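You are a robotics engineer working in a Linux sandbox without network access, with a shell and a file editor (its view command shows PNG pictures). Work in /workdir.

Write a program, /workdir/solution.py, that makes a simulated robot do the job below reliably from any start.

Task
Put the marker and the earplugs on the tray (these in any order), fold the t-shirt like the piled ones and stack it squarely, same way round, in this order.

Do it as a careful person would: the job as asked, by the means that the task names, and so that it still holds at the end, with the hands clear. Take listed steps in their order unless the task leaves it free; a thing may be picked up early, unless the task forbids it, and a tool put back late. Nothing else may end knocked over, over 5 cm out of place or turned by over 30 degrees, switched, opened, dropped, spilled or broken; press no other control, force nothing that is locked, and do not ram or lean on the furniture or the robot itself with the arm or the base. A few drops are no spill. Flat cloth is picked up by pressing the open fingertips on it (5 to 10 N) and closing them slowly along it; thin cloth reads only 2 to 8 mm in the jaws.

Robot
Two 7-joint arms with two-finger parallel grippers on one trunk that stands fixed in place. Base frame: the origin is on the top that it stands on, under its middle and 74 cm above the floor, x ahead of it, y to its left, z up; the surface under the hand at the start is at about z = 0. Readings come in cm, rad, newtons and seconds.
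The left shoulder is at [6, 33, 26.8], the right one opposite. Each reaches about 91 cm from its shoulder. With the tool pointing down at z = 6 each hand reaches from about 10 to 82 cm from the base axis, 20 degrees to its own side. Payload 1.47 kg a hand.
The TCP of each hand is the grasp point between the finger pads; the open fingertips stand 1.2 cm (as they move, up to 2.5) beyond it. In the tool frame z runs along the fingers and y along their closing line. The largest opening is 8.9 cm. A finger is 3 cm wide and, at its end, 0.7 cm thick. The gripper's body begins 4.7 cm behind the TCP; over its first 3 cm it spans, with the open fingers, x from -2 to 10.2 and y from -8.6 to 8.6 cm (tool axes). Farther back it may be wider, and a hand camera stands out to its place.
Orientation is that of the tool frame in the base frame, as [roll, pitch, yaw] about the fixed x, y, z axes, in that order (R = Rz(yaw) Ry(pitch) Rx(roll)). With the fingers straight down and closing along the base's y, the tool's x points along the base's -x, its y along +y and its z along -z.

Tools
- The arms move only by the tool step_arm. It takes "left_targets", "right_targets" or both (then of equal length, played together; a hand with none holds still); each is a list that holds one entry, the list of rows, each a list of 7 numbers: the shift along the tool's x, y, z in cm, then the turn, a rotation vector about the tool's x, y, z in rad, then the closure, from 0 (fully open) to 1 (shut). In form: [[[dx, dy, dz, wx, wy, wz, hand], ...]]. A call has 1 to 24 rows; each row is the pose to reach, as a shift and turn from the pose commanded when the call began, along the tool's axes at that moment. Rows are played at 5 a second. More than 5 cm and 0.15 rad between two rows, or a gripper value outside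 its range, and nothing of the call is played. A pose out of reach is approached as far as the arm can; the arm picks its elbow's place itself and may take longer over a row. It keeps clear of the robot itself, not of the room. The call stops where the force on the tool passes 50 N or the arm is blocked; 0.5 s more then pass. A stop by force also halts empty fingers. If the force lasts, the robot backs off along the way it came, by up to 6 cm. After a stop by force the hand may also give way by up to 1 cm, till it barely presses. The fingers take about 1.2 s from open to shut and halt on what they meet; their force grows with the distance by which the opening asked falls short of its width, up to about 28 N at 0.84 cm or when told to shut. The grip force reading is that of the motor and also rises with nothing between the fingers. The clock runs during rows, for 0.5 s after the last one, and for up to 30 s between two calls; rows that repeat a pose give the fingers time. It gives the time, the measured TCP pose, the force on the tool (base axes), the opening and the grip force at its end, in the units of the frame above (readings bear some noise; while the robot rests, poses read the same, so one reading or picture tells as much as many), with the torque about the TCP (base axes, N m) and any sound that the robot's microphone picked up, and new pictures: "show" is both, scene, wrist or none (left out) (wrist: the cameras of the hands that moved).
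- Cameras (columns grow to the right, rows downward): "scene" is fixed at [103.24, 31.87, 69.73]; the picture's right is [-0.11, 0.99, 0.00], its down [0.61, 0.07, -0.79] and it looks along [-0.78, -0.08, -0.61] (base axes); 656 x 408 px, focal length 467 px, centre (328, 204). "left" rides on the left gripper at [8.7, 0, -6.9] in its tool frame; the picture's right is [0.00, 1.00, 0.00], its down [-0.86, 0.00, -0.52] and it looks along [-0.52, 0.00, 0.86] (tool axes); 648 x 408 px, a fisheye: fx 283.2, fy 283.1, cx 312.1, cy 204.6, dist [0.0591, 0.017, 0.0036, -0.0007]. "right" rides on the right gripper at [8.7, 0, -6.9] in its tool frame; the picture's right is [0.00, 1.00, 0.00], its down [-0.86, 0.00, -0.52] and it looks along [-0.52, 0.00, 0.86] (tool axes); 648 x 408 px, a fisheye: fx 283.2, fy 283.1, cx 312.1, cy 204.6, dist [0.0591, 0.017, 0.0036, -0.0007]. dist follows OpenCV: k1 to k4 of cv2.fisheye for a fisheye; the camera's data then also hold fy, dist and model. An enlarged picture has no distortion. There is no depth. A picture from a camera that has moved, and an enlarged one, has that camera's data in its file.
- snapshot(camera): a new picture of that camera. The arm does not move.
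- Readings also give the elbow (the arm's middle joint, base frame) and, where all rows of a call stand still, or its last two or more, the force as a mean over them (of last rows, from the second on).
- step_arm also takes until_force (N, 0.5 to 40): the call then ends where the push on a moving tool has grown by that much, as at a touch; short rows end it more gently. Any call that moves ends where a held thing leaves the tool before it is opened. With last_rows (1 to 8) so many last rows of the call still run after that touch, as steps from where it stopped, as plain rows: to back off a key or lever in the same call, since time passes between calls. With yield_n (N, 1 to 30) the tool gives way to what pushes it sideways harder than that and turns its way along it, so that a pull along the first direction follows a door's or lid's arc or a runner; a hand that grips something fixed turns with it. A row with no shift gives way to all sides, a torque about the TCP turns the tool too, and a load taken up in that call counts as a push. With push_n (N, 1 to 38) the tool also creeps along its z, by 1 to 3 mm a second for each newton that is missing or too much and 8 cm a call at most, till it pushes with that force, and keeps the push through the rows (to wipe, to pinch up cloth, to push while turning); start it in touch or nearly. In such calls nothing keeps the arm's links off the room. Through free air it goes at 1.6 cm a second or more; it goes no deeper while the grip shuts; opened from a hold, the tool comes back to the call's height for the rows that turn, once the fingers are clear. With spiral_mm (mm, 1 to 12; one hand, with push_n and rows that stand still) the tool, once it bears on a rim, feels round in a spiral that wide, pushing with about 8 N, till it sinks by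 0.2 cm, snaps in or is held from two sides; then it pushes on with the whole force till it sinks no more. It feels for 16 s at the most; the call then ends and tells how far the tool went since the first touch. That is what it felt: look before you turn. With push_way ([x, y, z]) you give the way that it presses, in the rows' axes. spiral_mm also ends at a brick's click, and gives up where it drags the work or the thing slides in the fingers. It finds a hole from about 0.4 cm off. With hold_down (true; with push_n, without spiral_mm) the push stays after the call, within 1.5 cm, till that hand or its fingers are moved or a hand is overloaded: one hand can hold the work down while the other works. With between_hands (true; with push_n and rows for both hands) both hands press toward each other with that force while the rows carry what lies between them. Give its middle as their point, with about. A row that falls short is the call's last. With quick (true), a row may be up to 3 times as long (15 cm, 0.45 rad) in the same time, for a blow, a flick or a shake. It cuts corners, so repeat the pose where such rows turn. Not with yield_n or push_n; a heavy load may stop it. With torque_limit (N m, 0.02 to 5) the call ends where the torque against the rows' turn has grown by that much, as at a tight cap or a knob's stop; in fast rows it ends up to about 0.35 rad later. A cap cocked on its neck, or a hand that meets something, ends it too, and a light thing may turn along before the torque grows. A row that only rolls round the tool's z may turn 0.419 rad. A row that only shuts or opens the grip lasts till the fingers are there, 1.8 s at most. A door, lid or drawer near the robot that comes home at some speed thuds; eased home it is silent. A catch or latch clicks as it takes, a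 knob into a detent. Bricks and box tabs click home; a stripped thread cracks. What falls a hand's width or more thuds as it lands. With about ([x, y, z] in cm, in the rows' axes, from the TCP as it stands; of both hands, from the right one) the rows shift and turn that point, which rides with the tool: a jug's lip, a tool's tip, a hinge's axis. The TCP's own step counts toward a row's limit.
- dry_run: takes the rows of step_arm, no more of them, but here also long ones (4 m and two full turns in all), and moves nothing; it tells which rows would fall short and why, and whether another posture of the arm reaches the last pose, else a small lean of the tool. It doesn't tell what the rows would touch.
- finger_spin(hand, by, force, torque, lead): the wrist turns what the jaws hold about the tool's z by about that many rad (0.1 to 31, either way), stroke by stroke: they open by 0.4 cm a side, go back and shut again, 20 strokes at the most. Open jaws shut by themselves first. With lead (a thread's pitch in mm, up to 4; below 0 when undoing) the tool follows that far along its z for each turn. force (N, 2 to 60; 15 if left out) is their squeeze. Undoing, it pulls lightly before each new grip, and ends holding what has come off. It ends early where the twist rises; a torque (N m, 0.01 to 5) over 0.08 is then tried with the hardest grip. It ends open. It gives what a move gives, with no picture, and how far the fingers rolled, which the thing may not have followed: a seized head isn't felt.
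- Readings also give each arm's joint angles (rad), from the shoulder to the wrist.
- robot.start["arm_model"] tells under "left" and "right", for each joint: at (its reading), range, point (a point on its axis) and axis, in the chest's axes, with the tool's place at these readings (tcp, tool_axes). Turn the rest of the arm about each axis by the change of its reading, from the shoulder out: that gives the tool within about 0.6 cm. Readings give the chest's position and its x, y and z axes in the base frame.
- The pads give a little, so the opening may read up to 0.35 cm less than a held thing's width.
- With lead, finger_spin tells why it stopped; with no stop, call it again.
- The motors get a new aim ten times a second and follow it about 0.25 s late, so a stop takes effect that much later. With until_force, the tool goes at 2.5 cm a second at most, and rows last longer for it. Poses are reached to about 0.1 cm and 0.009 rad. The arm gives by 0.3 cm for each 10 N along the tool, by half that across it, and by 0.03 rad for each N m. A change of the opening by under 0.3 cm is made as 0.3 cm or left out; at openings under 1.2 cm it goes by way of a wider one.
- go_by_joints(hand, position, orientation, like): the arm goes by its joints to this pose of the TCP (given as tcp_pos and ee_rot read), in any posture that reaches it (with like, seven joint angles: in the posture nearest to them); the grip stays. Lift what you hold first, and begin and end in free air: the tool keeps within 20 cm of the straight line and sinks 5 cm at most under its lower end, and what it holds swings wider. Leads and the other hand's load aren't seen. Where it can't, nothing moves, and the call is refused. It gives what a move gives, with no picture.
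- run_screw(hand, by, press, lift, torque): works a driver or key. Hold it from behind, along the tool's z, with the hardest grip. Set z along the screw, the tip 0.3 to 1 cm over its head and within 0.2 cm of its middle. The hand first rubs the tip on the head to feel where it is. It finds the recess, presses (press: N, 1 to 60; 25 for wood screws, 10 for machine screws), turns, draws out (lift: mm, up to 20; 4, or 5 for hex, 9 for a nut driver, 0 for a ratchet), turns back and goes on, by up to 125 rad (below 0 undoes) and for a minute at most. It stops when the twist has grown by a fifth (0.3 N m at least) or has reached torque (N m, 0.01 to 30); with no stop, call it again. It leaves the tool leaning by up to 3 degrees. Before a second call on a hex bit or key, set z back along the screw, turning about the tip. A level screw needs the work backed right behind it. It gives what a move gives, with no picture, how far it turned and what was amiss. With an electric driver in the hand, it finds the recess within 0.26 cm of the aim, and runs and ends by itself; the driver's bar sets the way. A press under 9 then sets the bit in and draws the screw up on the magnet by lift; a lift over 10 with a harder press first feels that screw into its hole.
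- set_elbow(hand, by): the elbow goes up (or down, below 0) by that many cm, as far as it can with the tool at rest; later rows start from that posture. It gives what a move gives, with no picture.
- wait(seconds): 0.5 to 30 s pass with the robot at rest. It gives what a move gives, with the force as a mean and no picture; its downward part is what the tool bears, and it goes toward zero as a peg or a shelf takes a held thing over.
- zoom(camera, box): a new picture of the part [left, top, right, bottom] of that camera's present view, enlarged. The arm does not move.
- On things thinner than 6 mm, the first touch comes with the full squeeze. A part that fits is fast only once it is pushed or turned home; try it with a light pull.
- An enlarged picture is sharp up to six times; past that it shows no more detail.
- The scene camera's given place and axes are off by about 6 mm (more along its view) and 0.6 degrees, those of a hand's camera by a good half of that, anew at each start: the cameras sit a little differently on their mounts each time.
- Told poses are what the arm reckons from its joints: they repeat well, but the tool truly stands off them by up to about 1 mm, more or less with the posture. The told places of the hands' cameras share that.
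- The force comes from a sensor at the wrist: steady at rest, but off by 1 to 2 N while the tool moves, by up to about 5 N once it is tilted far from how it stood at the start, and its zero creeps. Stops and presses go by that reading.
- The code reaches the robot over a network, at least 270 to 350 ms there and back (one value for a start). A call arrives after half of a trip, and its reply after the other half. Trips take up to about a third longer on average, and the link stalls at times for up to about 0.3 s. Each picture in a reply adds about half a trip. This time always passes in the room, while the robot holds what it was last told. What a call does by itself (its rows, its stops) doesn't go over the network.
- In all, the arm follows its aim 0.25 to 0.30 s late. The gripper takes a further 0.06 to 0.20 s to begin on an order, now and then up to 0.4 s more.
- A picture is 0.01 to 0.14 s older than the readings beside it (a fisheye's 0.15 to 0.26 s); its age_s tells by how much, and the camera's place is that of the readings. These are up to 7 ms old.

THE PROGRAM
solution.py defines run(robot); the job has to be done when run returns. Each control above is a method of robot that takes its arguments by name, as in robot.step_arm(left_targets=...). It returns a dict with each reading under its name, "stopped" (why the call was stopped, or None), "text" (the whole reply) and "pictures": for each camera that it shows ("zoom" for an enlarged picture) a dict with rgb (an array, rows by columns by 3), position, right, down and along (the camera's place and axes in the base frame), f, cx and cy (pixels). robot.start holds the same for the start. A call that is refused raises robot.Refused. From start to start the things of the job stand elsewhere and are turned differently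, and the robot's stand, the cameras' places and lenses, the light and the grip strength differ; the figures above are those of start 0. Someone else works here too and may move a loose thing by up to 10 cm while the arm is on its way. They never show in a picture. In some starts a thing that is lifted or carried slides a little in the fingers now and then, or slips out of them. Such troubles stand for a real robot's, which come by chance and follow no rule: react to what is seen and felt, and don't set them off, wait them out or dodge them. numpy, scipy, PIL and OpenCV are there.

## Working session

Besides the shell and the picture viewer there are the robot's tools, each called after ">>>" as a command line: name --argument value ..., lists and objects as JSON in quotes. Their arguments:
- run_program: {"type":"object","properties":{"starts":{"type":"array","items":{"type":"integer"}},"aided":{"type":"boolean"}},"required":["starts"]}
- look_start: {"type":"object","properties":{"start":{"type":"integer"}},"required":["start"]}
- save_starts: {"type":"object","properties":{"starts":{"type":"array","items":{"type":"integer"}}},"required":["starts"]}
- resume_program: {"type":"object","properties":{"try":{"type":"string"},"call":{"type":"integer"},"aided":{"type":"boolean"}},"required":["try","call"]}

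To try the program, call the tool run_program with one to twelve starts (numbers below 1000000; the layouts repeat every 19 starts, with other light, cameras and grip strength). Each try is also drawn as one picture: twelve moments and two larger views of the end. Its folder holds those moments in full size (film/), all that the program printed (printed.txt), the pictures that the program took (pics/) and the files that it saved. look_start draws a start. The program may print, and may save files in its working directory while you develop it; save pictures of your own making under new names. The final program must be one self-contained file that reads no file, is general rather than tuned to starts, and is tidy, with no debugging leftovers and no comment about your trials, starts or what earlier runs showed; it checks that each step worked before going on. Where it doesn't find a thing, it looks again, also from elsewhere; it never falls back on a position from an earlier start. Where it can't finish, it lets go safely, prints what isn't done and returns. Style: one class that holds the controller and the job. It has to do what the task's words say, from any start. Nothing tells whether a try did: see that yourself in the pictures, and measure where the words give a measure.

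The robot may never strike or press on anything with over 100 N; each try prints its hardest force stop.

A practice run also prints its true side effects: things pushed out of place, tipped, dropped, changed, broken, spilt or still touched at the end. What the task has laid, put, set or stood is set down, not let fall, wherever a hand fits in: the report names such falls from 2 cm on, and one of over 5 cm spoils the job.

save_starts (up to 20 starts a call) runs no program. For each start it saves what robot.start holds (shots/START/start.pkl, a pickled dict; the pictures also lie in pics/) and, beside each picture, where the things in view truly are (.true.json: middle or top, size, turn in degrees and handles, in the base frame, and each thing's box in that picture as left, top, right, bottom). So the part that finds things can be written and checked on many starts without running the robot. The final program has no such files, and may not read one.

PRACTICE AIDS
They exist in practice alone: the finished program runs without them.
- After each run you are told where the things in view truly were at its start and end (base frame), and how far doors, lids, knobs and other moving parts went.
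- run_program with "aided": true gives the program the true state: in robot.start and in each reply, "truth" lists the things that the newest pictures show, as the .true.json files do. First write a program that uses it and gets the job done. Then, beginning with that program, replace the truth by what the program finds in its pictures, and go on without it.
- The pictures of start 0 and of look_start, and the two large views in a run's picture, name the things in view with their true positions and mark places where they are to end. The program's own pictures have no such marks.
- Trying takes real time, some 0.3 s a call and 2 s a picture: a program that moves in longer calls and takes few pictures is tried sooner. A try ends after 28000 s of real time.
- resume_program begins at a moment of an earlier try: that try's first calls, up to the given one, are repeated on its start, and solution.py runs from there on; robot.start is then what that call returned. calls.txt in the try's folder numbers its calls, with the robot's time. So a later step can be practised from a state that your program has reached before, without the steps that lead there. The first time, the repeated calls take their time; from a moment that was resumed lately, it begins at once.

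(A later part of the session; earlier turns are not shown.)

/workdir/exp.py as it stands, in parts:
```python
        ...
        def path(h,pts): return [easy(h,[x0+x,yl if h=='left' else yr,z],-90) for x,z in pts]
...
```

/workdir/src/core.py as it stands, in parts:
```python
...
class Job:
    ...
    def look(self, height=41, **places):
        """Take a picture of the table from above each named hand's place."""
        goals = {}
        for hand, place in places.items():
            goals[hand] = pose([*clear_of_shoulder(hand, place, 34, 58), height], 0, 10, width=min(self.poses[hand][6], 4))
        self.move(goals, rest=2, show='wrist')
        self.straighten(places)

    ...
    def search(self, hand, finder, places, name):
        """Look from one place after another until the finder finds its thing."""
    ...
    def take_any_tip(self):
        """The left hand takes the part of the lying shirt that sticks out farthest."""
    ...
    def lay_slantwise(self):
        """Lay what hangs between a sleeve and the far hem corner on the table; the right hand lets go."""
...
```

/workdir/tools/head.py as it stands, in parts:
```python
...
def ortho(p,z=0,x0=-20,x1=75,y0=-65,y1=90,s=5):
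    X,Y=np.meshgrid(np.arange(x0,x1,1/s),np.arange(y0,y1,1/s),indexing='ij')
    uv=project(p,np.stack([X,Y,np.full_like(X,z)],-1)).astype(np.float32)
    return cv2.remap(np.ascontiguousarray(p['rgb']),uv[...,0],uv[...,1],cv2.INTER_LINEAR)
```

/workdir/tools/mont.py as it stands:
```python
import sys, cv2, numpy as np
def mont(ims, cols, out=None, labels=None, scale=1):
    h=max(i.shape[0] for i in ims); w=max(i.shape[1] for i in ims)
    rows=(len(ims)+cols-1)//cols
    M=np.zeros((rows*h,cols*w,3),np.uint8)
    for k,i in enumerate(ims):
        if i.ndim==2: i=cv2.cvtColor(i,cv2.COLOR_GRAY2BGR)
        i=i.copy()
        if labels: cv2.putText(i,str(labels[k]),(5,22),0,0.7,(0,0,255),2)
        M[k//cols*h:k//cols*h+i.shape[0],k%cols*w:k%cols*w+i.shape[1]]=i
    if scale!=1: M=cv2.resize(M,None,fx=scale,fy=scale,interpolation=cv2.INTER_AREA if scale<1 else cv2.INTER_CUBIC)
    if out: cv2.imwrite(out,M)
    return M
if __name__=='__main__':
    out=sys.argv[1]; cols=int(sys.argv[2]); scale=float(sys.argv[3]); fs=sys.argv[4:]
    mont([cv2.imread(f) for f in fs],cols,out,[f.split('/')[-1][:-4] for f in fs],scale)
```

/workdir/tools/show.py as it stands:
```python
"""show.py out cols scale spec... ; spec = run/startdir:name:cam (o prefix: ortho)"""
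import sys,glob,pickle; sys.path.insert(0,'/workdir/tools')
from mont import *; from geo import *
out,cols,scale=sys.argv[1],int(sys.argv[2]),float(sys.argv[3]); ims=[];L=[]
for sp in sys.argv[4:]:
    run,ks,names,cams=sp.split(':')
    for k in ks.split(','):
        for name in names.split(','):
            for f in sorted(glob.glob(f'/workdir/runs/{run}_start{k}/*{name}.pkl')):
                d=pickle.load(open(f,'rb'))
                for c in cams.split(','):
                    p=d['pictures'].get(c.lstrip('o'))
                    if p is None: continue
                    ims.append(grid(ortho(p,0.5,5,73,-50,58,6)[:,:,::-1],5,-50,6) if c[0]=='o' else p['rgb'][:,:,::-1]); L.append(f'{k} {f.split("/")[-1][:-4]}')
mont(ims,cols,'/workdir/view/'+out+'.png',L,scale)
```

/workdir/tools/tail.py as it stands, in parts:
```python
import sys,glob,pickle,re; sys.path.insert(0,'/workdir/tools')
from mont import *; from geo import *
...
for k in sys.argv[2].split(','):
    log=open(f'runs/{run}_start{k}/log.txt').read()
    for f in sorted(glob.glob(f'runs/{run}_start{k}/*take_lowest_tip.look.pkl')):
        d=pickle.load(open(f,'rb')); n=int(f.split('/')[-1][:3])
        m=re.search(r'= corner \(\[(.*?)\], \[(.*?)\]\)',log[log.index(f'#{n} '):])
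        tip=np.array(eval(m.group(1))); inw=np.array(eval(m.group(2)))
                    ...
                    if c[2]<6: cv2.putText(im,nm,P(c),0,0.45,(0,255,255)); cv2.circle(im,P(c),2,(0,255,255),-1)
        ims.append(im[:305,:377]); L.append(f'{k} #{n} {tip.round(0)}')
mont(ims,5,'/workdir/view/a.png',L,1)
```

View /workdir/view/a.png

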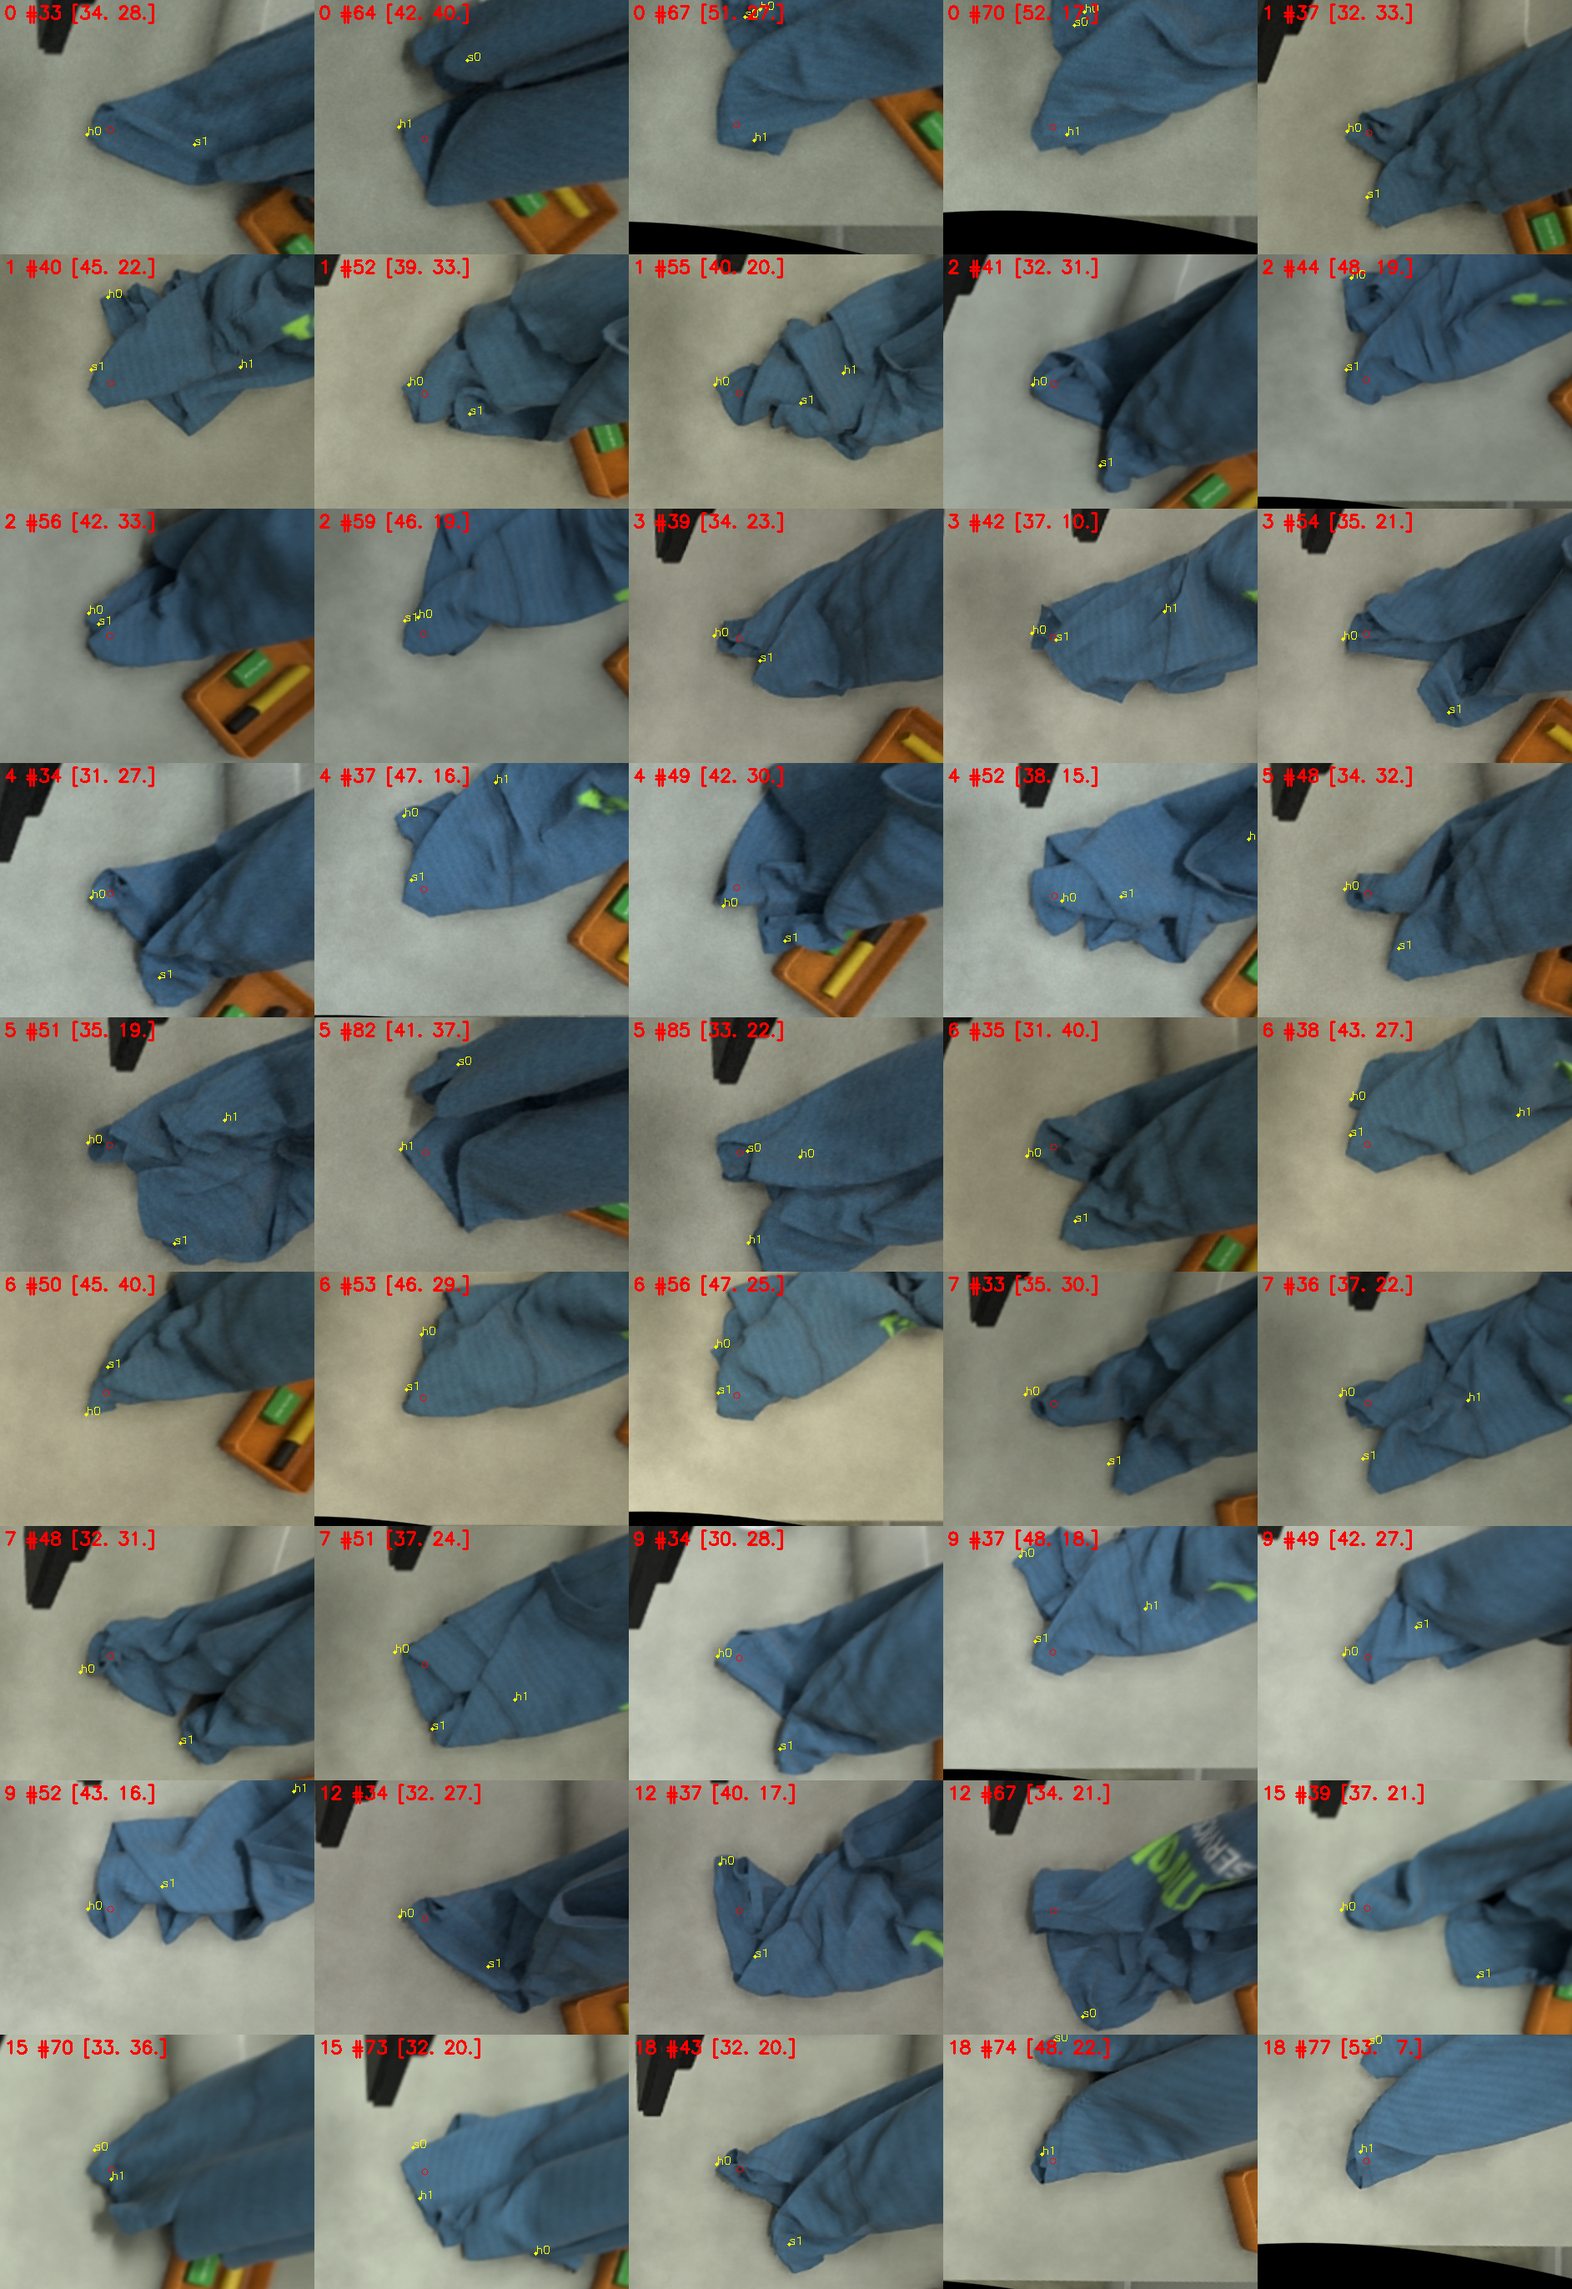

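```bash
cd /workdir && python3 tools/show.py a 4 0.72 012:0,1,3,5:find_fold_line.look:oleft,oright 012:9,12,15,18:find_fold_line.look:oleft 012:0,1,3,5:find_hem:left; grep -A32 "take_sleeves True" runs/012_start0/log.txt | cut -c1-170; grep -n "70, *5\|(66\|T-lay\|def " tools/exp007.py | head -40
```

```text
    = take_sleeves True
#47 t=114.2/944 spread.carry  |L 52.0 47.5 66.0 w0.39 F -0.4 -0.7 -0.3 |R 52.1 -14.2 65.4 w0.39 F 2.2 0.8 -1.0 
          HS [[53.3, -5.7, 14.5], [52.1, 39.4, 17.6], [54.3, 45.2, 64.3], [53.8, -13.1, 62.7]] N [56.1, 16.7, 44.9]
#48 t=116.2/973 spread.stretch  |L 51.9 49.1 66.0 w0.39 F -0.6 -1.9 -0.3 |R 52.1 -15.6 65.5 w0.44 F 2.1 1.9 -0.5 stopped in row 3 (left hand): the force on the tool chang
    = stretch 64.70
    = spread 64.70
#49 t=119.9/1052 lay_open.carry  |L 30.1 48.5 13.9 w0.39 F -1.0 -1.6 -0.2 |R 29.9 -15.4 14.0 w0.39 F 0.3 1.3 -0.9 
          HS [[66.1, -7.8, -3.3], [64.2, 37.7, -2.8], [30.7, 46.2, 12.0], [29.6, -15.1, 10.5]] N [39.0, 14.9, 0.7]
#50 t=121.6/1115 lay_open.carry  |L 27.2 42.5 12.1 w0.39 F -0.7 0.7 2.5 |R 27.0 -10.4 9.0 w0.39 F -0.1 0.8 -0.5 
          HS [[64.9, -7.9, -3.8], [64.3, 37.7, -2.6], [26.8, 40.4, 10.2], [25.6, -10.6, 5.9]] N [39.2, 15.0, 0.7]
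#51 t=125.7/1206 lay_open.let_go  |L 27.1 42.5 12.0 w4.0 F -0.8 0.2 0.2 |R 27.0 -10.4 9.1 w4.0 F -0.6 0.4 -0.7 
#52 t=128.0/1209 lay_open.let_go  |L 37.5 45.8 23.6 w4.0 F -0.9 0.2 -0.3 |R 29.6 -8.7 20.8 w4.0 F 0.2 -0.1 -0.5 
#53 t=129.9/1215 find_fold_line.look  |L 43.0 31.5 40.9 w4.0 F -0.9 0.2 0.2 |R 42.9 1.4 40.9 w4.0 F 0.3 -0.1 -0.4 
          HS [[64.9, -7.9, -3.8], [64.3, 37.7, -2.6], [26.9, 39.6, 5.1], [24.8, -12.8, 1.9]] N [39.2, 15.0, 0.7]
    = find_shirt (<46660>, <0>)
    = find_shirt (<48114>, <0>)
    = fit_line [-0.0, 40.38]
    = fit_line [-0.02, -6.83]
#54 t=132.8/1220 find_fold_line.find_hem  |L 69.3 23.4 3.9 w4.0 F -1.1 -0.2 -0.3 |R 42.9 1.4 40.9 w4.0 F 0.4 -0.2 0.0 
          HS [[64.9, -7.9, -3.8], [64.3, 37.7, -2.6], [26.9, 39.6, 5.1], [24.8, -12.8, 1.9]] N [39.2, 15.0, 0.7]
#55 t=134.4/1222 find_fold_line.find_hem  |L 69.3 23.6 19.9 w4.0 F -0.6 -0.2 0.3 |R 42.9 1.4 40.9 w4.0 F 0.3 -0.3 -0.1 
    = fit_line [-0.01, 4.85]
    = find_hem [-0.01, 4.85]
    !! find_fold_line the hem is not where it should be
    !! fold_in_half the hem is not where it should be
#56 t=136.5/1228 take_any_tip.look  |L 41.0 32.5 40.9 w4.0 F -1.2 -0.1 -0.5 |R 37.9 0.4 40.9 w4.0 F 0.4 -0.2 -0.4 
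          HS [[64.9, -7.9, -3.8], [64.3, 37.7, -2.6], [26.9, 39.6, 5.1], [24.8, -12.8, 1.9]] N [39.2, 15.0, 0.7]
    = find_shirt (<50418>, <0>)
#57 t=138.5/1232 take_any_tip.look  |L 48.8 30.4 40.9 w4.0 F -0.9 0.0 0.0 |R 34.7 3.4 40.9 w4.0 F 0.5 -0.5 -0.2 
          HS [[64.9, -7.9, -3.8], [64.3, 37.7, -2.6], [26.9, 39.6, 5.1], [24.8, -12.8, 1.9]] N [39.2, 15.0, 0.7]
    = find_shirt (<51379>, <0>)
#58 t=141.4/1235 take_sleeves.take_any_tip  |L 48.9 30.5 40.9 w4.0 F -0.5 -0.1 -0.3 |R 48.0 -29.9 32.1 w4.0 F 0.7 -0.1 -0.3 
    = corner ([20.76, -12.78], [0.67, 0.74])
6:def note_truth(b):
11:def pretend(b,C,N):
14:def stage(b,name):
17:def go(b,left=None,right=None,spin={},grip={},parts=2,**kw):
22:def aim(h,P,axis,near=None):
25:def pinch(b,pts,w=4.0,push=7,z=3.8,high=15,lean={}):
36:def release(b,hands,w=4.0,up=10):
43:def swivel(b,h):
46:def upright(b,hands=HANDS,limit=0.55):
55:def view(b,name,yl=27,yr=-3,x=41):
57:def taut(b,force=2,far=9):
61:def things(b):
71:def run(robot):
75:def job(b,k):
91:    def spread(z,half,c=8,x=52):
102:    spread(66,31,yc); L=taut(b); stage(b,'T')
105:    def S_lay(near,far,axis,start,dz=(0,0)):
122:        both([(70,56),(66,30),(30,14)],**MID)
176:    def pair(P,z,a,tilt=None):
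182:    def carry(*steps,**kw):
```

View /workdir/view/a.png

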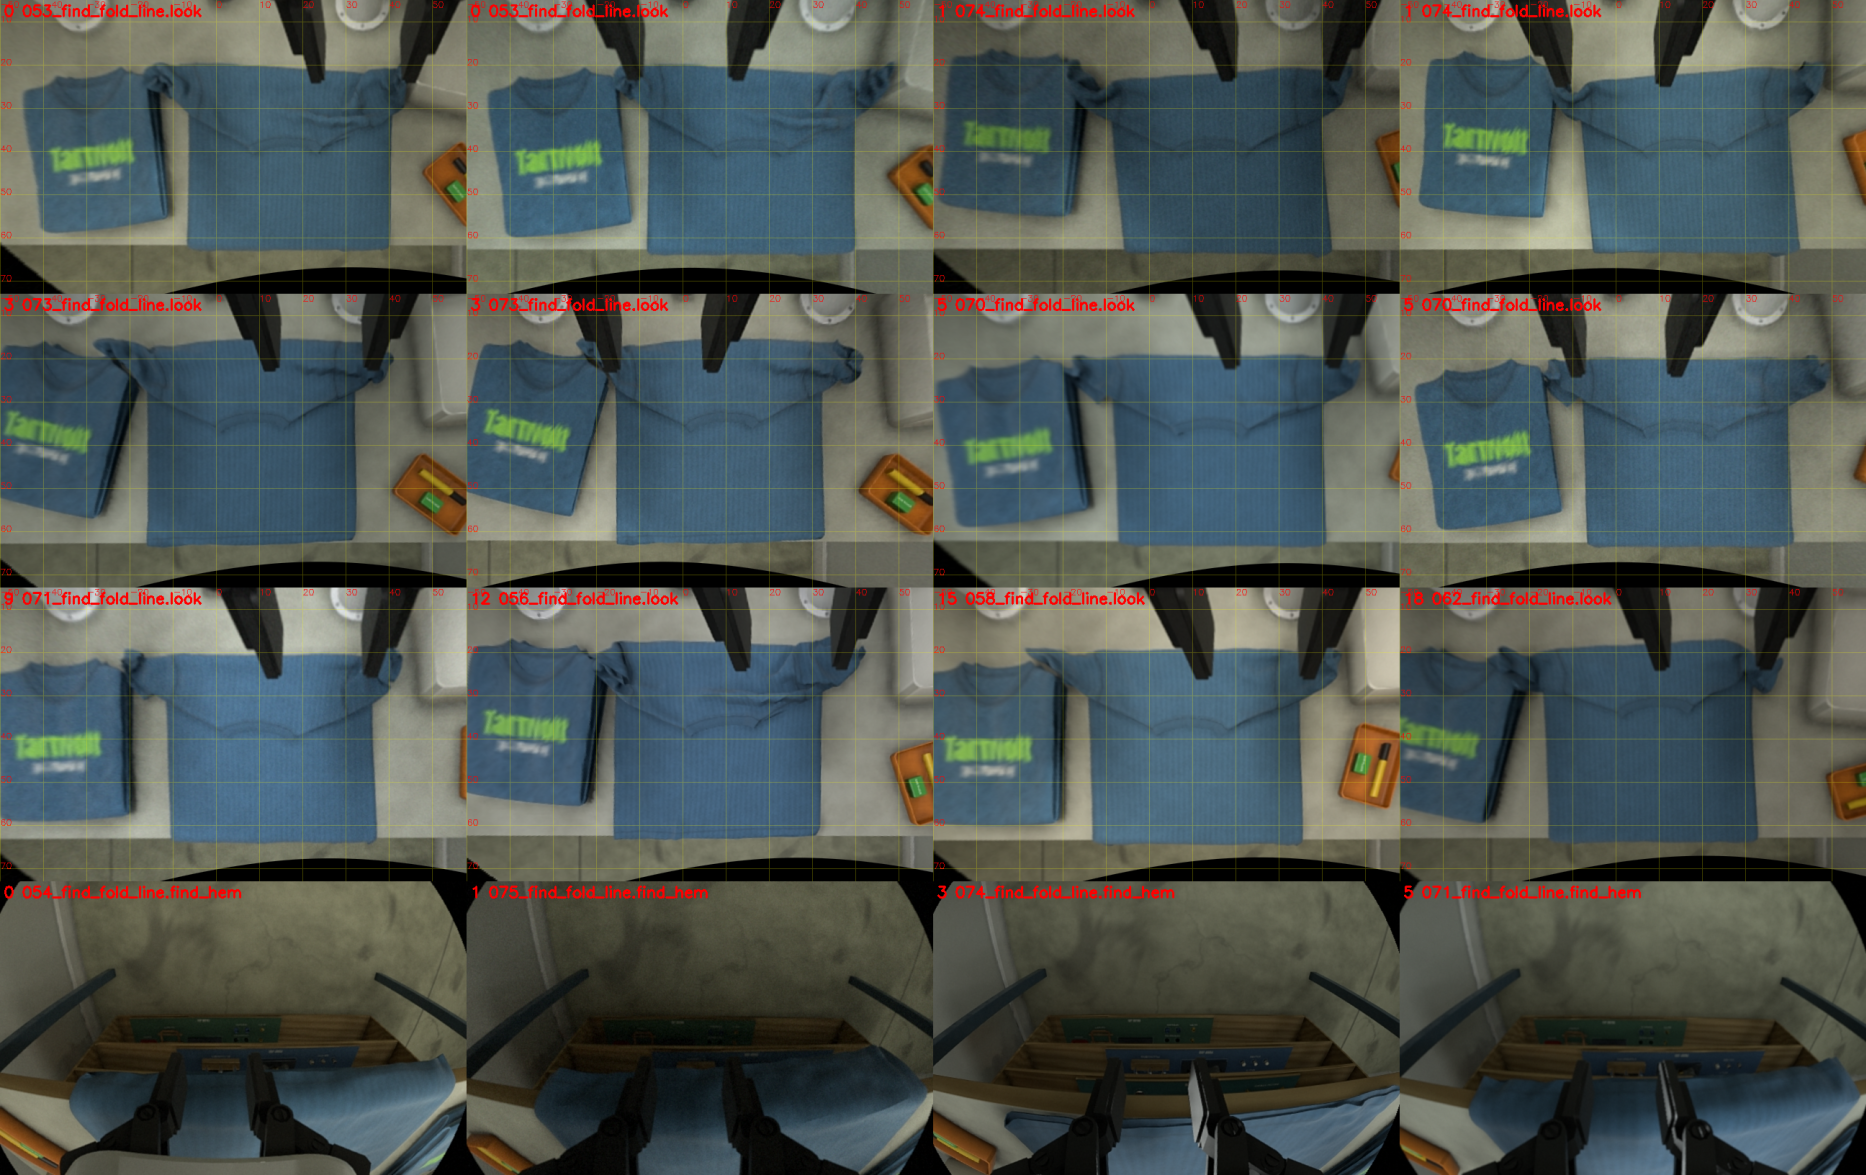

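```bash
cd /workdir && sed -n 75,150p tools/exp007.py; ls runs/007_start0/*.pkl runs/007_start3/*.pkl | xargs -n1 basename | tr '\n' ' '
```

```text
def job(b,k):
    route=('G','I')[k%2]; ending=('collar','fold')[k//2%2]; lean=(0,25,25)[k//4%3]; push=(7,7,0)[k//4%3]; W=(4,5,4)[k//4%3]
    b.note(route,ending,lean,push,W); KNOWN['slow']=1 if k<4 else 4
    T=b.truth(); c=np.array(T['centre']); P=np.array(T['own_corners'][2])
    b.move(left=pose([40,36,41],0,15),right=pose([38,-26,41],0,15),show='both',**FAST); stage(b,'start')
    KNOWN.setdefault('pile',{'centre':[38,-31,3],'yaw':90})
    things(b); b.one('left',pose([42,18,30],aim('left',P,angle(c-P)+90),grip=closure(4)),**FAST); upright(b,limit=0.4)
    d=(c-P)[:2]; P=P[:2]+d/np.linalg.norm(d)*0.5
    pinch(b,{'left':(*P,aim('left',P,angle(d)+90))},push=push,high=19)
    tipp=[40,0,92]
    go(b,left=[[*(b.q['left'][:2]*0.4+np.array(tipp[:2])*0.6),35],tipp],right=[[46,-30,30]]*2,spin={'left':radial('left',tipp),'right':30},hold=3,show='both',**MID); stage(b,'hang')
    pretend(b,[[40,1,14],[45,12,35],[45,8,90],[48,8,22]],[45,8,50])
    C=np.array(b.truth()['own_corners']); i=C[:,2].argmin(); drop=92-C[i,2]
    go(b,left=[[40,-2,drop+1],[45,30,drop-28]],right=[[44,-22,30],[38,-8,34]],spin={'right':0},show='both',**MID); stage(b,'laid')
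    T=b.truth(); P=np.array(T['own_corners'][i][:2]); d=np.array(T['centre'][:2])-P; P=P+d/np.linalg.norm(d)*0.5
    pinch(b,{'right':(*P,aim('right',P,angle(d)+90))},push=push,z=4.5)
    def spread(z,half,c=8,x=52):
        go(b,left=[[*b.q['left'][:2],max(25,b.q['left'][2])],[x,c+half,z]],right=[[*b.q['right'][:2],max(25,b.q['right'][2])],[x,c-half,z]],spin={'left':0,'right':0},**MID)
    spread(60,33,6); L=taut(b); stage(b,'taut')
    yl=43; yr=yl-L+3
    go(b,left=[[55,yl,50],[34,yl,28]],right=[[55,yr,50],[34,yr,28]],show='both',**MID); stage(b,'diag')
    go(b,right=[[28,-10,16]],**MID); b.one('right',alter(b.q['right'],grip=closure(4),d=[0,0,0.1]),hold=3)
    b.one('right',pose([42,-4,34],0,15,grip=closure(4)),show='both',**FAST); stage(b,'free')
    pretend(b,[[30,-10,4],[35,-2,1],[34,42,26],[53,-6,0]],[45,26,0])
    T=b.truth(); P=np.array(T['own_corners'][3][:2]); d=np.array([P[0]-10,P[1]+14])-P
    pinch(b,{'right':(*P,aim('right',P,angle(d)+90))},push=push)
    yc=float(np.clip(KNOWN['tray']['centre'][1]-38,11,15))
    spread(66,31,yc); L=taut(b); stage(b,'T')
    yl,yr=yc+L/2-0.7,yc-L/2+0.7
    both=lambda pts,**kw: go(b,left=[[x,yl,z] for x,z in pts],right=[[x,yr,z] for x,z in pts],**kw)
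    def S_lay(near,far,axis,start,dz=(0,0)):
        """hands keep their other coordinate; the held line ends at `start` on `axis`, the packet spans start..start+27"""
        pts=[(start+5,52),(start+17.5,40),(start+30,28),(start+3,5.5),(start+0.3,3.8)]
        out={}
        for h,e in zip(HANDS,dz):
            out[h]=[]
            for j,(t,z) in enumerate(pts):
                p=b.q[h][:3].copy(); p[axis]=t; p[2]=z+e
                q=easy(h,p,b.q[h][5],want=25 if (axis==1 and h=='right' and j in (1,2)) else 0)
                if j>=3: q=pose(p,b.q[h][5],lean*axis,90*axis,1.0)
                out[h].append(q)
        b.move(**{h:out[h][0] for h in HANDS},hold=3,**MID); b.log('S0')
        b.move(**{h:out[h][1:3] for h in HANDS},show='both',**SLOW); stage(b,'S1')
        b.move(**{h:out[h][3:] for h in HANDS},show='both',**SLOW); stage(b,'S2')
        if b.last['stopped']: raise Lost()
        release(b,HANDS)
    if route=='G':
        both([(70,56),(66,30),(30,14)],**MID)
        b.move(left=pose([27,yl-6,11],0,25,180,1),right=pose([27,yr+5,9],0,20,200,1),**SLOW); release(b,HANDS); view(b,'Tlay',yc+15,yc-15)
        pretend(b,[[65.3,yc-22.5,-12],[65.3,yc+22.5,-12],[26,yl-5,1],[26,yr+5,1]],[40,yc,1])
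        C=np.array(b.truth()['own_corners']); H=C[:2][np.argsort(-C[:2,1])]
        xm=[h[0]-3.3-(33.3-(-h[2]+3.5)) if h[2]<-2 else h[0]+2-33.3 for h in H]; ym=H[:,1].mean(); b.note('mid',xm,ym)
        pinch(b,{'left':(xm[0],ym+22.3,-90),'right':(xm[1],ym-22.3,90,2)},w=W,push=push)
        yl,yr=yc+21,yc-21
        both([(42,24),(40,52)],**MID); L=taut(b,1.5,5); stage(b,'mid')
        yl,yr=yc+L/2-0.4,yc-L/2+0.4
        both([(25,43),(25,39)],hold=2,**MID)
        both([(55,9)],**SLOW)
        b.move(left=pose([59,yl,3.8],-90,lean,180,1.0),right=pose([59,yr,4.6],90,lean,180,1.0),show='both',**SLOW); stage(b,'halfheld')
        release(b,HANDS); view(b,'half',yc+15,yc-15)
        pretend(b,[[28,yc-22.5,0],[28,yc+22.5,0],[36,yl+8,1],[36,yr-8,1]],[27,yc,1])
        N=np.array(b.truth()['neck']); xa,xb=N[0]+2.7,57.6
        pinch(b,{'left':(xb,yc-13.5,0),'right':(xa,N[1]-13.5,0)},w=W,push=push,z=4.5)
        y0=-4
        go(b,left=[[xb,y0+3,22],[xb,y0+4,57]],right=[[xa,y0+3,22],[xa,y0+4,57]],show='both',**MID); stage(b,'side')
        S_lay(None,None,1,y0); view(b,'packet',y0+28,y0-2)
        pretend(b,[[28,y0+24,0],[28,y0+2,0],[36,y0+2,1],[36,y0+24,1]],[27,y0+13.5,1])
        N=np.array(b.truth()['neck'])
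        if ending=='collar': pinch(b,{'left':(N[0]+3,N[1]+10,0),'right':(N[0]+3,N[1]-10,0)},w=W,push=push,z=6); half=10
        else: pinch(b,{'left':(57,y0+24.5,-90),'right':(57,y0+2.5,-90)},w=W,push=push,z=6); half=11
        top=44; drop=30 if ending=='collar' else 33
    else:
        both([(60,56),(29,25)],**MID)
        b.move(left=pose([27,yl-7,13],0,25,180,1),right=pose([27,yr+7,11],0,20,200,1),**SLOW); release(b,HANDS); view(b,'Tlay',yc+15,yc-15,42)
        pretend(b,[[57,yc-22.5,0],[57,yc+22.5,0],[26,yl-5,1],[26,yr+5,1]],[40,yc,1])
        C=np.array(b.truth()['own_corners']); H=C[:2][np.argsort(-C[:2,1])]
001_start.pkl 017_hang.pkl 018_laid.pkl 022_taut.pkl 023_diag.pkl 026_free.pkl 030_T.pkl 035_Tlay.pkl 040_stop.pkl 001_start.pkl 017_hang.pkl 018_laid.pkl 022_taut.pkl 023_diag.pkl 026_free.pkl 030_T.pkl 035_Tlay.pkl 040_hem.pkl 045_Z.pkl 049_side.pkl 052_S1.pkl 053_S2.pkl 056_strip.pkl 060_carry.pkl 062_onpile.pkl 065_end.pkl 
```

```bash
cd /workdir && for k in 0 2 4 6 8 10; do python3 - <<EOF
import pickle,glob
for n in ('T','Tlay','mid','half'):
    for f in glob.glob(f'/workdir/runs/007_start$k/*_{n}.pkl'):
        d=pickle.load(open(f,'rb'))
        t=[t for t in d['truth'] if 'own_corners' in t and 'folded' not in t['name']]
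        st=d.get('state') or d
        print($k,n,t[0]['own_corners'] if t else None,t[0]['neck'] if t else None, st.get('left_tcp_pos'),st.get('right_tcp_pos'))
EOF
done; grep -h "mid \[" runs/007_start*/log.txt; for k in 0 1 3 5 9 12 15 18; do grep -A1 "find_fold_line.look" runs/012_start$k/log.txt | tail -1; done
```

```text
0 T [[54.1, -10.0, 12.8], [52.1, 32.4, 12.9], [53.7, 48.9, 65.9], [53.5, -17.5, 63.8]] [54.8, 15.1, 50.0] None None
0 Tlay [[65.4, -13.2, -7.0], [65.5, 30.3, -8.9], [20.1, 41.4, 4.3], [25.4, -13.8, 5.7]] [36.8, 13.3, 0.7] None None
2 T [[53.1, -11.6, 14.1], [52.7, 31.6, 13.9], [54.3, 49.4, 64.7], [53.5, -18.0, 63.4]] [55.3, 14.3, 49.6] None None
2 Tlay [[64.9, -13.5, -6.0], [65.5, 29.0, -7.0], [25.1, 41.3, 7.4], [24.4, -16.1, 3.3]] [36.8, 12.5, 0.7] None None
2 mid [[50.8, 34.0, 0.2], [42.8, 39.3, 19.9], [37.8, 46.0, 24.6], [31.0, 30.9, 1.0]] [35.1, 42.2, 10.9] None None
2 half [[53.7, 41.7, 0.2], [34.6, 41.1, 4.1], [36.2, 45.9, 6.4], [37.9, 31.5, 0.6]] [33.4, 37.5, 0.3] None None
4 T [[54.5, -15.6, 14.0], [53.3, 28.1, 13.0], [54.2, 45.5, 64.2], [54.3, -22.3, 63.6]] [54.9, 9.8, 48.5] None None
4 Tlay [[65.1, -16.3, -6.4], [65.4, 26.9, -8.0], [26.6, 42.9, 1.9], [26.4, -17.2, 6.3]] [37.5, 9.0, 0.8] None None
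4 mid [[51.7, 33.1, 0.4], [41.0, 32.9, 21.5], [36.1, 42.5, 24.8], [31.7, 24.4, 0.7]] [31.5, 35.8, 10.6] None None
4 half [[51.0, 38.0, 0.9], [32.0, 33.9, 4.6], [35.8, 48.2, 0.7], [34.9, 24.4, 0.3]] [27.7, 37.5, 0.2] None None
6 T [[53.2, -11.4, 13.6], [52.7, 33.6, 12.5], [54.4, 48.8, 65.7], [57.8, -16.5, 62.7]] [55.5, 15.0, 49.2] None None
6 Tlay [[65.1, -11.3, -8.3], [65.0, 32.7, -9.4], [25.7, 43.8, 3.8], [27.4, -15.2, 6.0]] [38.4, 13.7, 0.6] None None
6 mid [[42.2, -4.4, 17.8], [45.1, 34.7, 20.3], [42.7, 43.6, 25.3], [43.2, -8.7, 27.2]] [39.6, 17.9, 15.9] None None
6 half [[29.5, -5.1, 0.2], [34.9, 33.0, 0.5], [41.5, 43.4, 0.2], [39.5, -8.6, 2.1]] [25.6, 17.6, 0.2] None None
8 T [[53.0, -6.9, 11.4], [52.5, 36.2, 12.2], [54.6, 51.3, 65.1], [52.0, -20.2, 63.7]] [55.1, 15.4, 51.3] None None
8 Tlay [[64.9, -6.9, -11.2], [65.6, 34.8, -9.6], [27.5, 44.8, 6.8], [24.0, -16.4, 5.4]] [36.5, 14.3, 0.8] None None
8 mid [[43.9, -7.0, 19.5], [42.7, 35.7, 19.7], [43.5, 42.1, 24.6], [38.1, -11.3, 25.6]] [39.9, 15.4, 14.5] None None
8 half [[31.0, -8.0, 0.2], [31.9, 36.1, 0.1], [40.5, 43.9, 0.1], [34.9, -12.4, 3.0]] [24.3, 14.7, 0.3] None None
10 T [[53.1, -25.0, 26.6], [51.7, 19.3, 18.6], [54.0, 44.5, 63.9], [56.7, -21.2, 60.2]] [54.4, 10.8, 45.0] None None
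10 Tlay [[59.2, -21.8, 4.8], [63.3, 21.2, 0.9], [27.4, 39.3, 2.3], [28.6, -18.5, 7.5]] [38.7, 10.5, 0.7] None None
    mid [np.float64(41.300000000000004), np.float64(39.30000000000001)] 8.55
    mid [np.float64(32.0), np.float64(27.900000000000006)] -0.3000000000000007
    mid [np.float64(39.400000000000006), np.float64(37.80000000000001)] 7.75
    mid [np.float64(40.30000000000001), np.float64(38.4)] 5.299999999999999
    mid [np.float64(41.300000000000004), np.float64(40.3)] 10.700000000000001
    mid [np.float64(42.1), np.float64(43.000000000000014)] 13.95
          HS [[64.9, -7.9, -3.8], [64.3, 37.7, -2.6], [26.9, 39.6, 5.1], [24.8, -12.8, 1.9]] N [39.2, 15.0, 0.7]
          HS [[63.5, -4.3, -9.8], [64.0, 41.5, -4.2], [26.5, 41.1, 3.7], [23.5, -13.8, 4.3]] N [39.2, 14.3, 0.7]
          HS [[63.0, -15.6, 0.5], [61.2, 31.0, 1.6], [24.0, 37.1, 3.7], [18.9, -20.8, 2.4]] N [34.7, 8.4, 0.9]
          HS [[64.6, -6.5, -6.3], [64.5, 40.0, -3.3], [25.7, 45.9, 3.2], [24.9, -13.3, 3.3]] N [36.5, 14.1, 0.7]
          HS [[63.8, -9.4, -6.7], [64.6, 35.6, -2.2], [25.7, 36.5, 3.1], [21.3, -14.7, 2.5]] N [37.7, 10.2, 0.8]
          HS [[63.0, -15.2, 1.4], [61.5, 30.5, 1.4], [22.5, 39.1, 1.7], [24.6, -14.4, 3.4]] N [36.9, 9.0, 0.8]
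          HS [[65.1, -11.6, -4.7], [64.6, 34.6, -2.3], [24.8, 42.6, 2.7], [22.3, -22.6, 1.7]] N [36.8, 9.9, 0.8]
          HS [[64.5, -14.6, -6.8], [64.5, 30.9, -3.3], [29.1, 33.1, 3.4], [25.6, -20.1, 4.3]] N [32.4, 8.6, 0.6]
```

```bash
cd /workdir && cat > tools/p1.py <<'EOF'
import sys,glob,pickle,re; sys.path.insert(0,'/workdir/tools')
from mont import *; from geo import *
run=sys.argv[1]; ims=[];L=[]
def crop(d,cam,tip,inw,lab):
    x0,y0,s=tip[0]-9,tip[1]-9,17
    im=np.ascontiguousarray(ortho(d['pictures'][cam],0.5,x0,x0+18,y0,y0+18,s)[:,:,::-1])
    P=lambda p:(int((p[1]-y0)*s),int((p[0]-x0)*s))
    cv2.circle(im,P(tip+2.8*inw),4,(0,0,255),1); cv2.circle(im,P(tip),2,(0,0,255),-1)
    for t in d['truth'] or []:
        if 'own_corners' in t and 'folded' not in t['name']:
            for c,nm in zip(t['own_corners'],('h0','h1','s0','s1')):
                if c[2]<6: cv2.putText(im,nm,P(c),0,0.45,(0,255,255)); cv2.circle(im,P(c),2,(0,255,255),-1)
    ims.append(im[:300,:300]); L.append(lab)
for k in sys.argv[2].split(','):
    log=open(f'runs/{run}_start{k}/log.txt').read()
    f=sorted(glob.glob(f'runs/{run}_start{k}/*take_any_tip.look.pkl'))[1]
    d=pickle.load(open(f,'rb')); n=int(f.split('/')[-1][:3])
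    m=re.search(r'= corner \(\[(.*?)\], \[(.*?)\]\)',log[log.index(f'#{n} '):])
    crop(d,'left',np.array(eval(m.group(1))),np.array(eval(m.group(2))),f'{k} #{n}')
    for f in sorted(glob.glob(f'runs/{run}_start{k}/*lay_slantwise.look.pkl')):
        d=pickle.load(open(f,'rb')); n=int(f.split('/')[-1][:3])
        m=re.search(r'= match_sleeve \((.*?), \[(.*?)\], \[(.*?)\]',log[log.index(f'#{n} '):])
        if float(m.group(1))<0.95: crop(d,'right',np.array(eval(m.group(2))),np.array(eval(m.group(3))),f'{k} #{n}')
mont(ims,6,'/workdir/view/a.png',L,1)
EOF
python3 tools/p1.py 012 0,1,3,5,9,12,15,18; for k in 0 1 3 5 9 12 15 18; do grep -A3 "take_sleeves True" runs/012_start$k/log.txt | grep -E "^#|HS" | head -0; grep -A8 "take_sleeves True" runs/012_start$k/log.txt | grep -A1 spread.carry | cut -c1-140; done
```

```text
#47 t=114.2/944 spread.carry  |L 52.0 47.5 66.0 w0.39 F -0.4 -0.7 -0.3 |R 52.1 -14.2 65.4 w0.39 F 2.2 0.8 -1.0 
          HS [[53.3, -5.7, 14.5], [52.1, 39.4, 17.6], [54.3, 45.2, 64.3], [53.8, -13.1, 62.7]] N [56.1, 16.7, 44.9]
#68 t=183.1/1899 spread.carry  |L 52.0 45.7 65.9 w0.36 F -0.3 -1.2 -0.5 |R 52.0 -16.4 65.5 w0.36 F -0.5 1.3 -0.7 
          HS [[54.6, -8.1, 15.2], [50.9, 37.2, 16.4], [54.1, 44.4, 64.9], [52.8, -15.6, 62.6]] N [57.8, 14.3, 48.6]
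#67 t=178.4/1856 spread.carry  |L 52.1 39.7 66.0 w0.36 F 0.9 -2.5 -2.2 |R 52.0 -21.8 65.5 w0.48 F -0.9 3.7 -1.4 
          HS [[53.2, -14.3, 15.9], [53.0, 31.1, 17.0], [54.8, 37.9, 64.6], [52.8, -21.2, 62.9]] N [56.8, 9.2, 45.8]
#64 t=156.5/1271 spread.carry  |L 52.0 46.6 66.0 w0.36 F 0.2 -0.5 -1.1 |R 51.9 -15.3 65.3 w0.4 F 0.1 1.3 -2.6 
          HS [[55.2, -4.2, 11.7], [53.4, 40.8, 15.5], [55.1, 45.8, 64.7], [54.8, -14.6, 64.5]] N [57.5, 15.9, 47.3]
#65 t=172.0/1822 spread.carry  |L 52.0 41.5 65.9 w0.36 F 0.4 -1.2 -0.5 |R 52.2 -20.5 65.4 w0.36 F 0.8 1.3 -0.5 
          HS [[51.1, -7.4, 11.2], [50.8, 37.1, 16.9], [55.2, 39.3, 65.2], [55.1, -20.1, 64.5]] N [57.4, 11.6, 45.5]
#50 t=137.4/1179 spread.carry  |L 52.1 41.3 66.0 w0.41 F 0.3 -1.6 -0.6 |R 52.4 -20.0 65.6 w0.64 F 0.1 1.7 -0.7 
          HS [[53.2, -15.0, 17.2], [52.9, 29.3, 18.1], [54.0, 39.2, 63.1], [54.9, -19.2, 63.3]] N [55.9, 9.5, 44.0]
#52 t=126.9/945 spread.carry  |L 52.1 41.6 65.9 w0.36 F 0.4 -1.0 -0.4 |R 52.3 -20.4 65.5 w0.48 F -0.8 0.4 2.7 
          HS [[52.8, -11.0, 12.8], [55.7, 35.7, 15.7], [55.3, 40.7, 64.9], [54.8, -19.7, 63.2]] N [56.0, 11.4, 46.3]
#56 t=156.2/1093 spread.carry  |L 52.2 36.7 66.0 w0.4 F -0.5 -1.5 1.6 |R 52.1 -24.9 65.4 w0.4 F 0.1 2.1 -1.2 
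          HS [[56.8, -13.5, 11.0], [60.1, 29.9, 15.9], [55.6, 35.9, 65.0], [55.2, -23.8, 64.1]] N [56.8, 9.4, 51.2]
```

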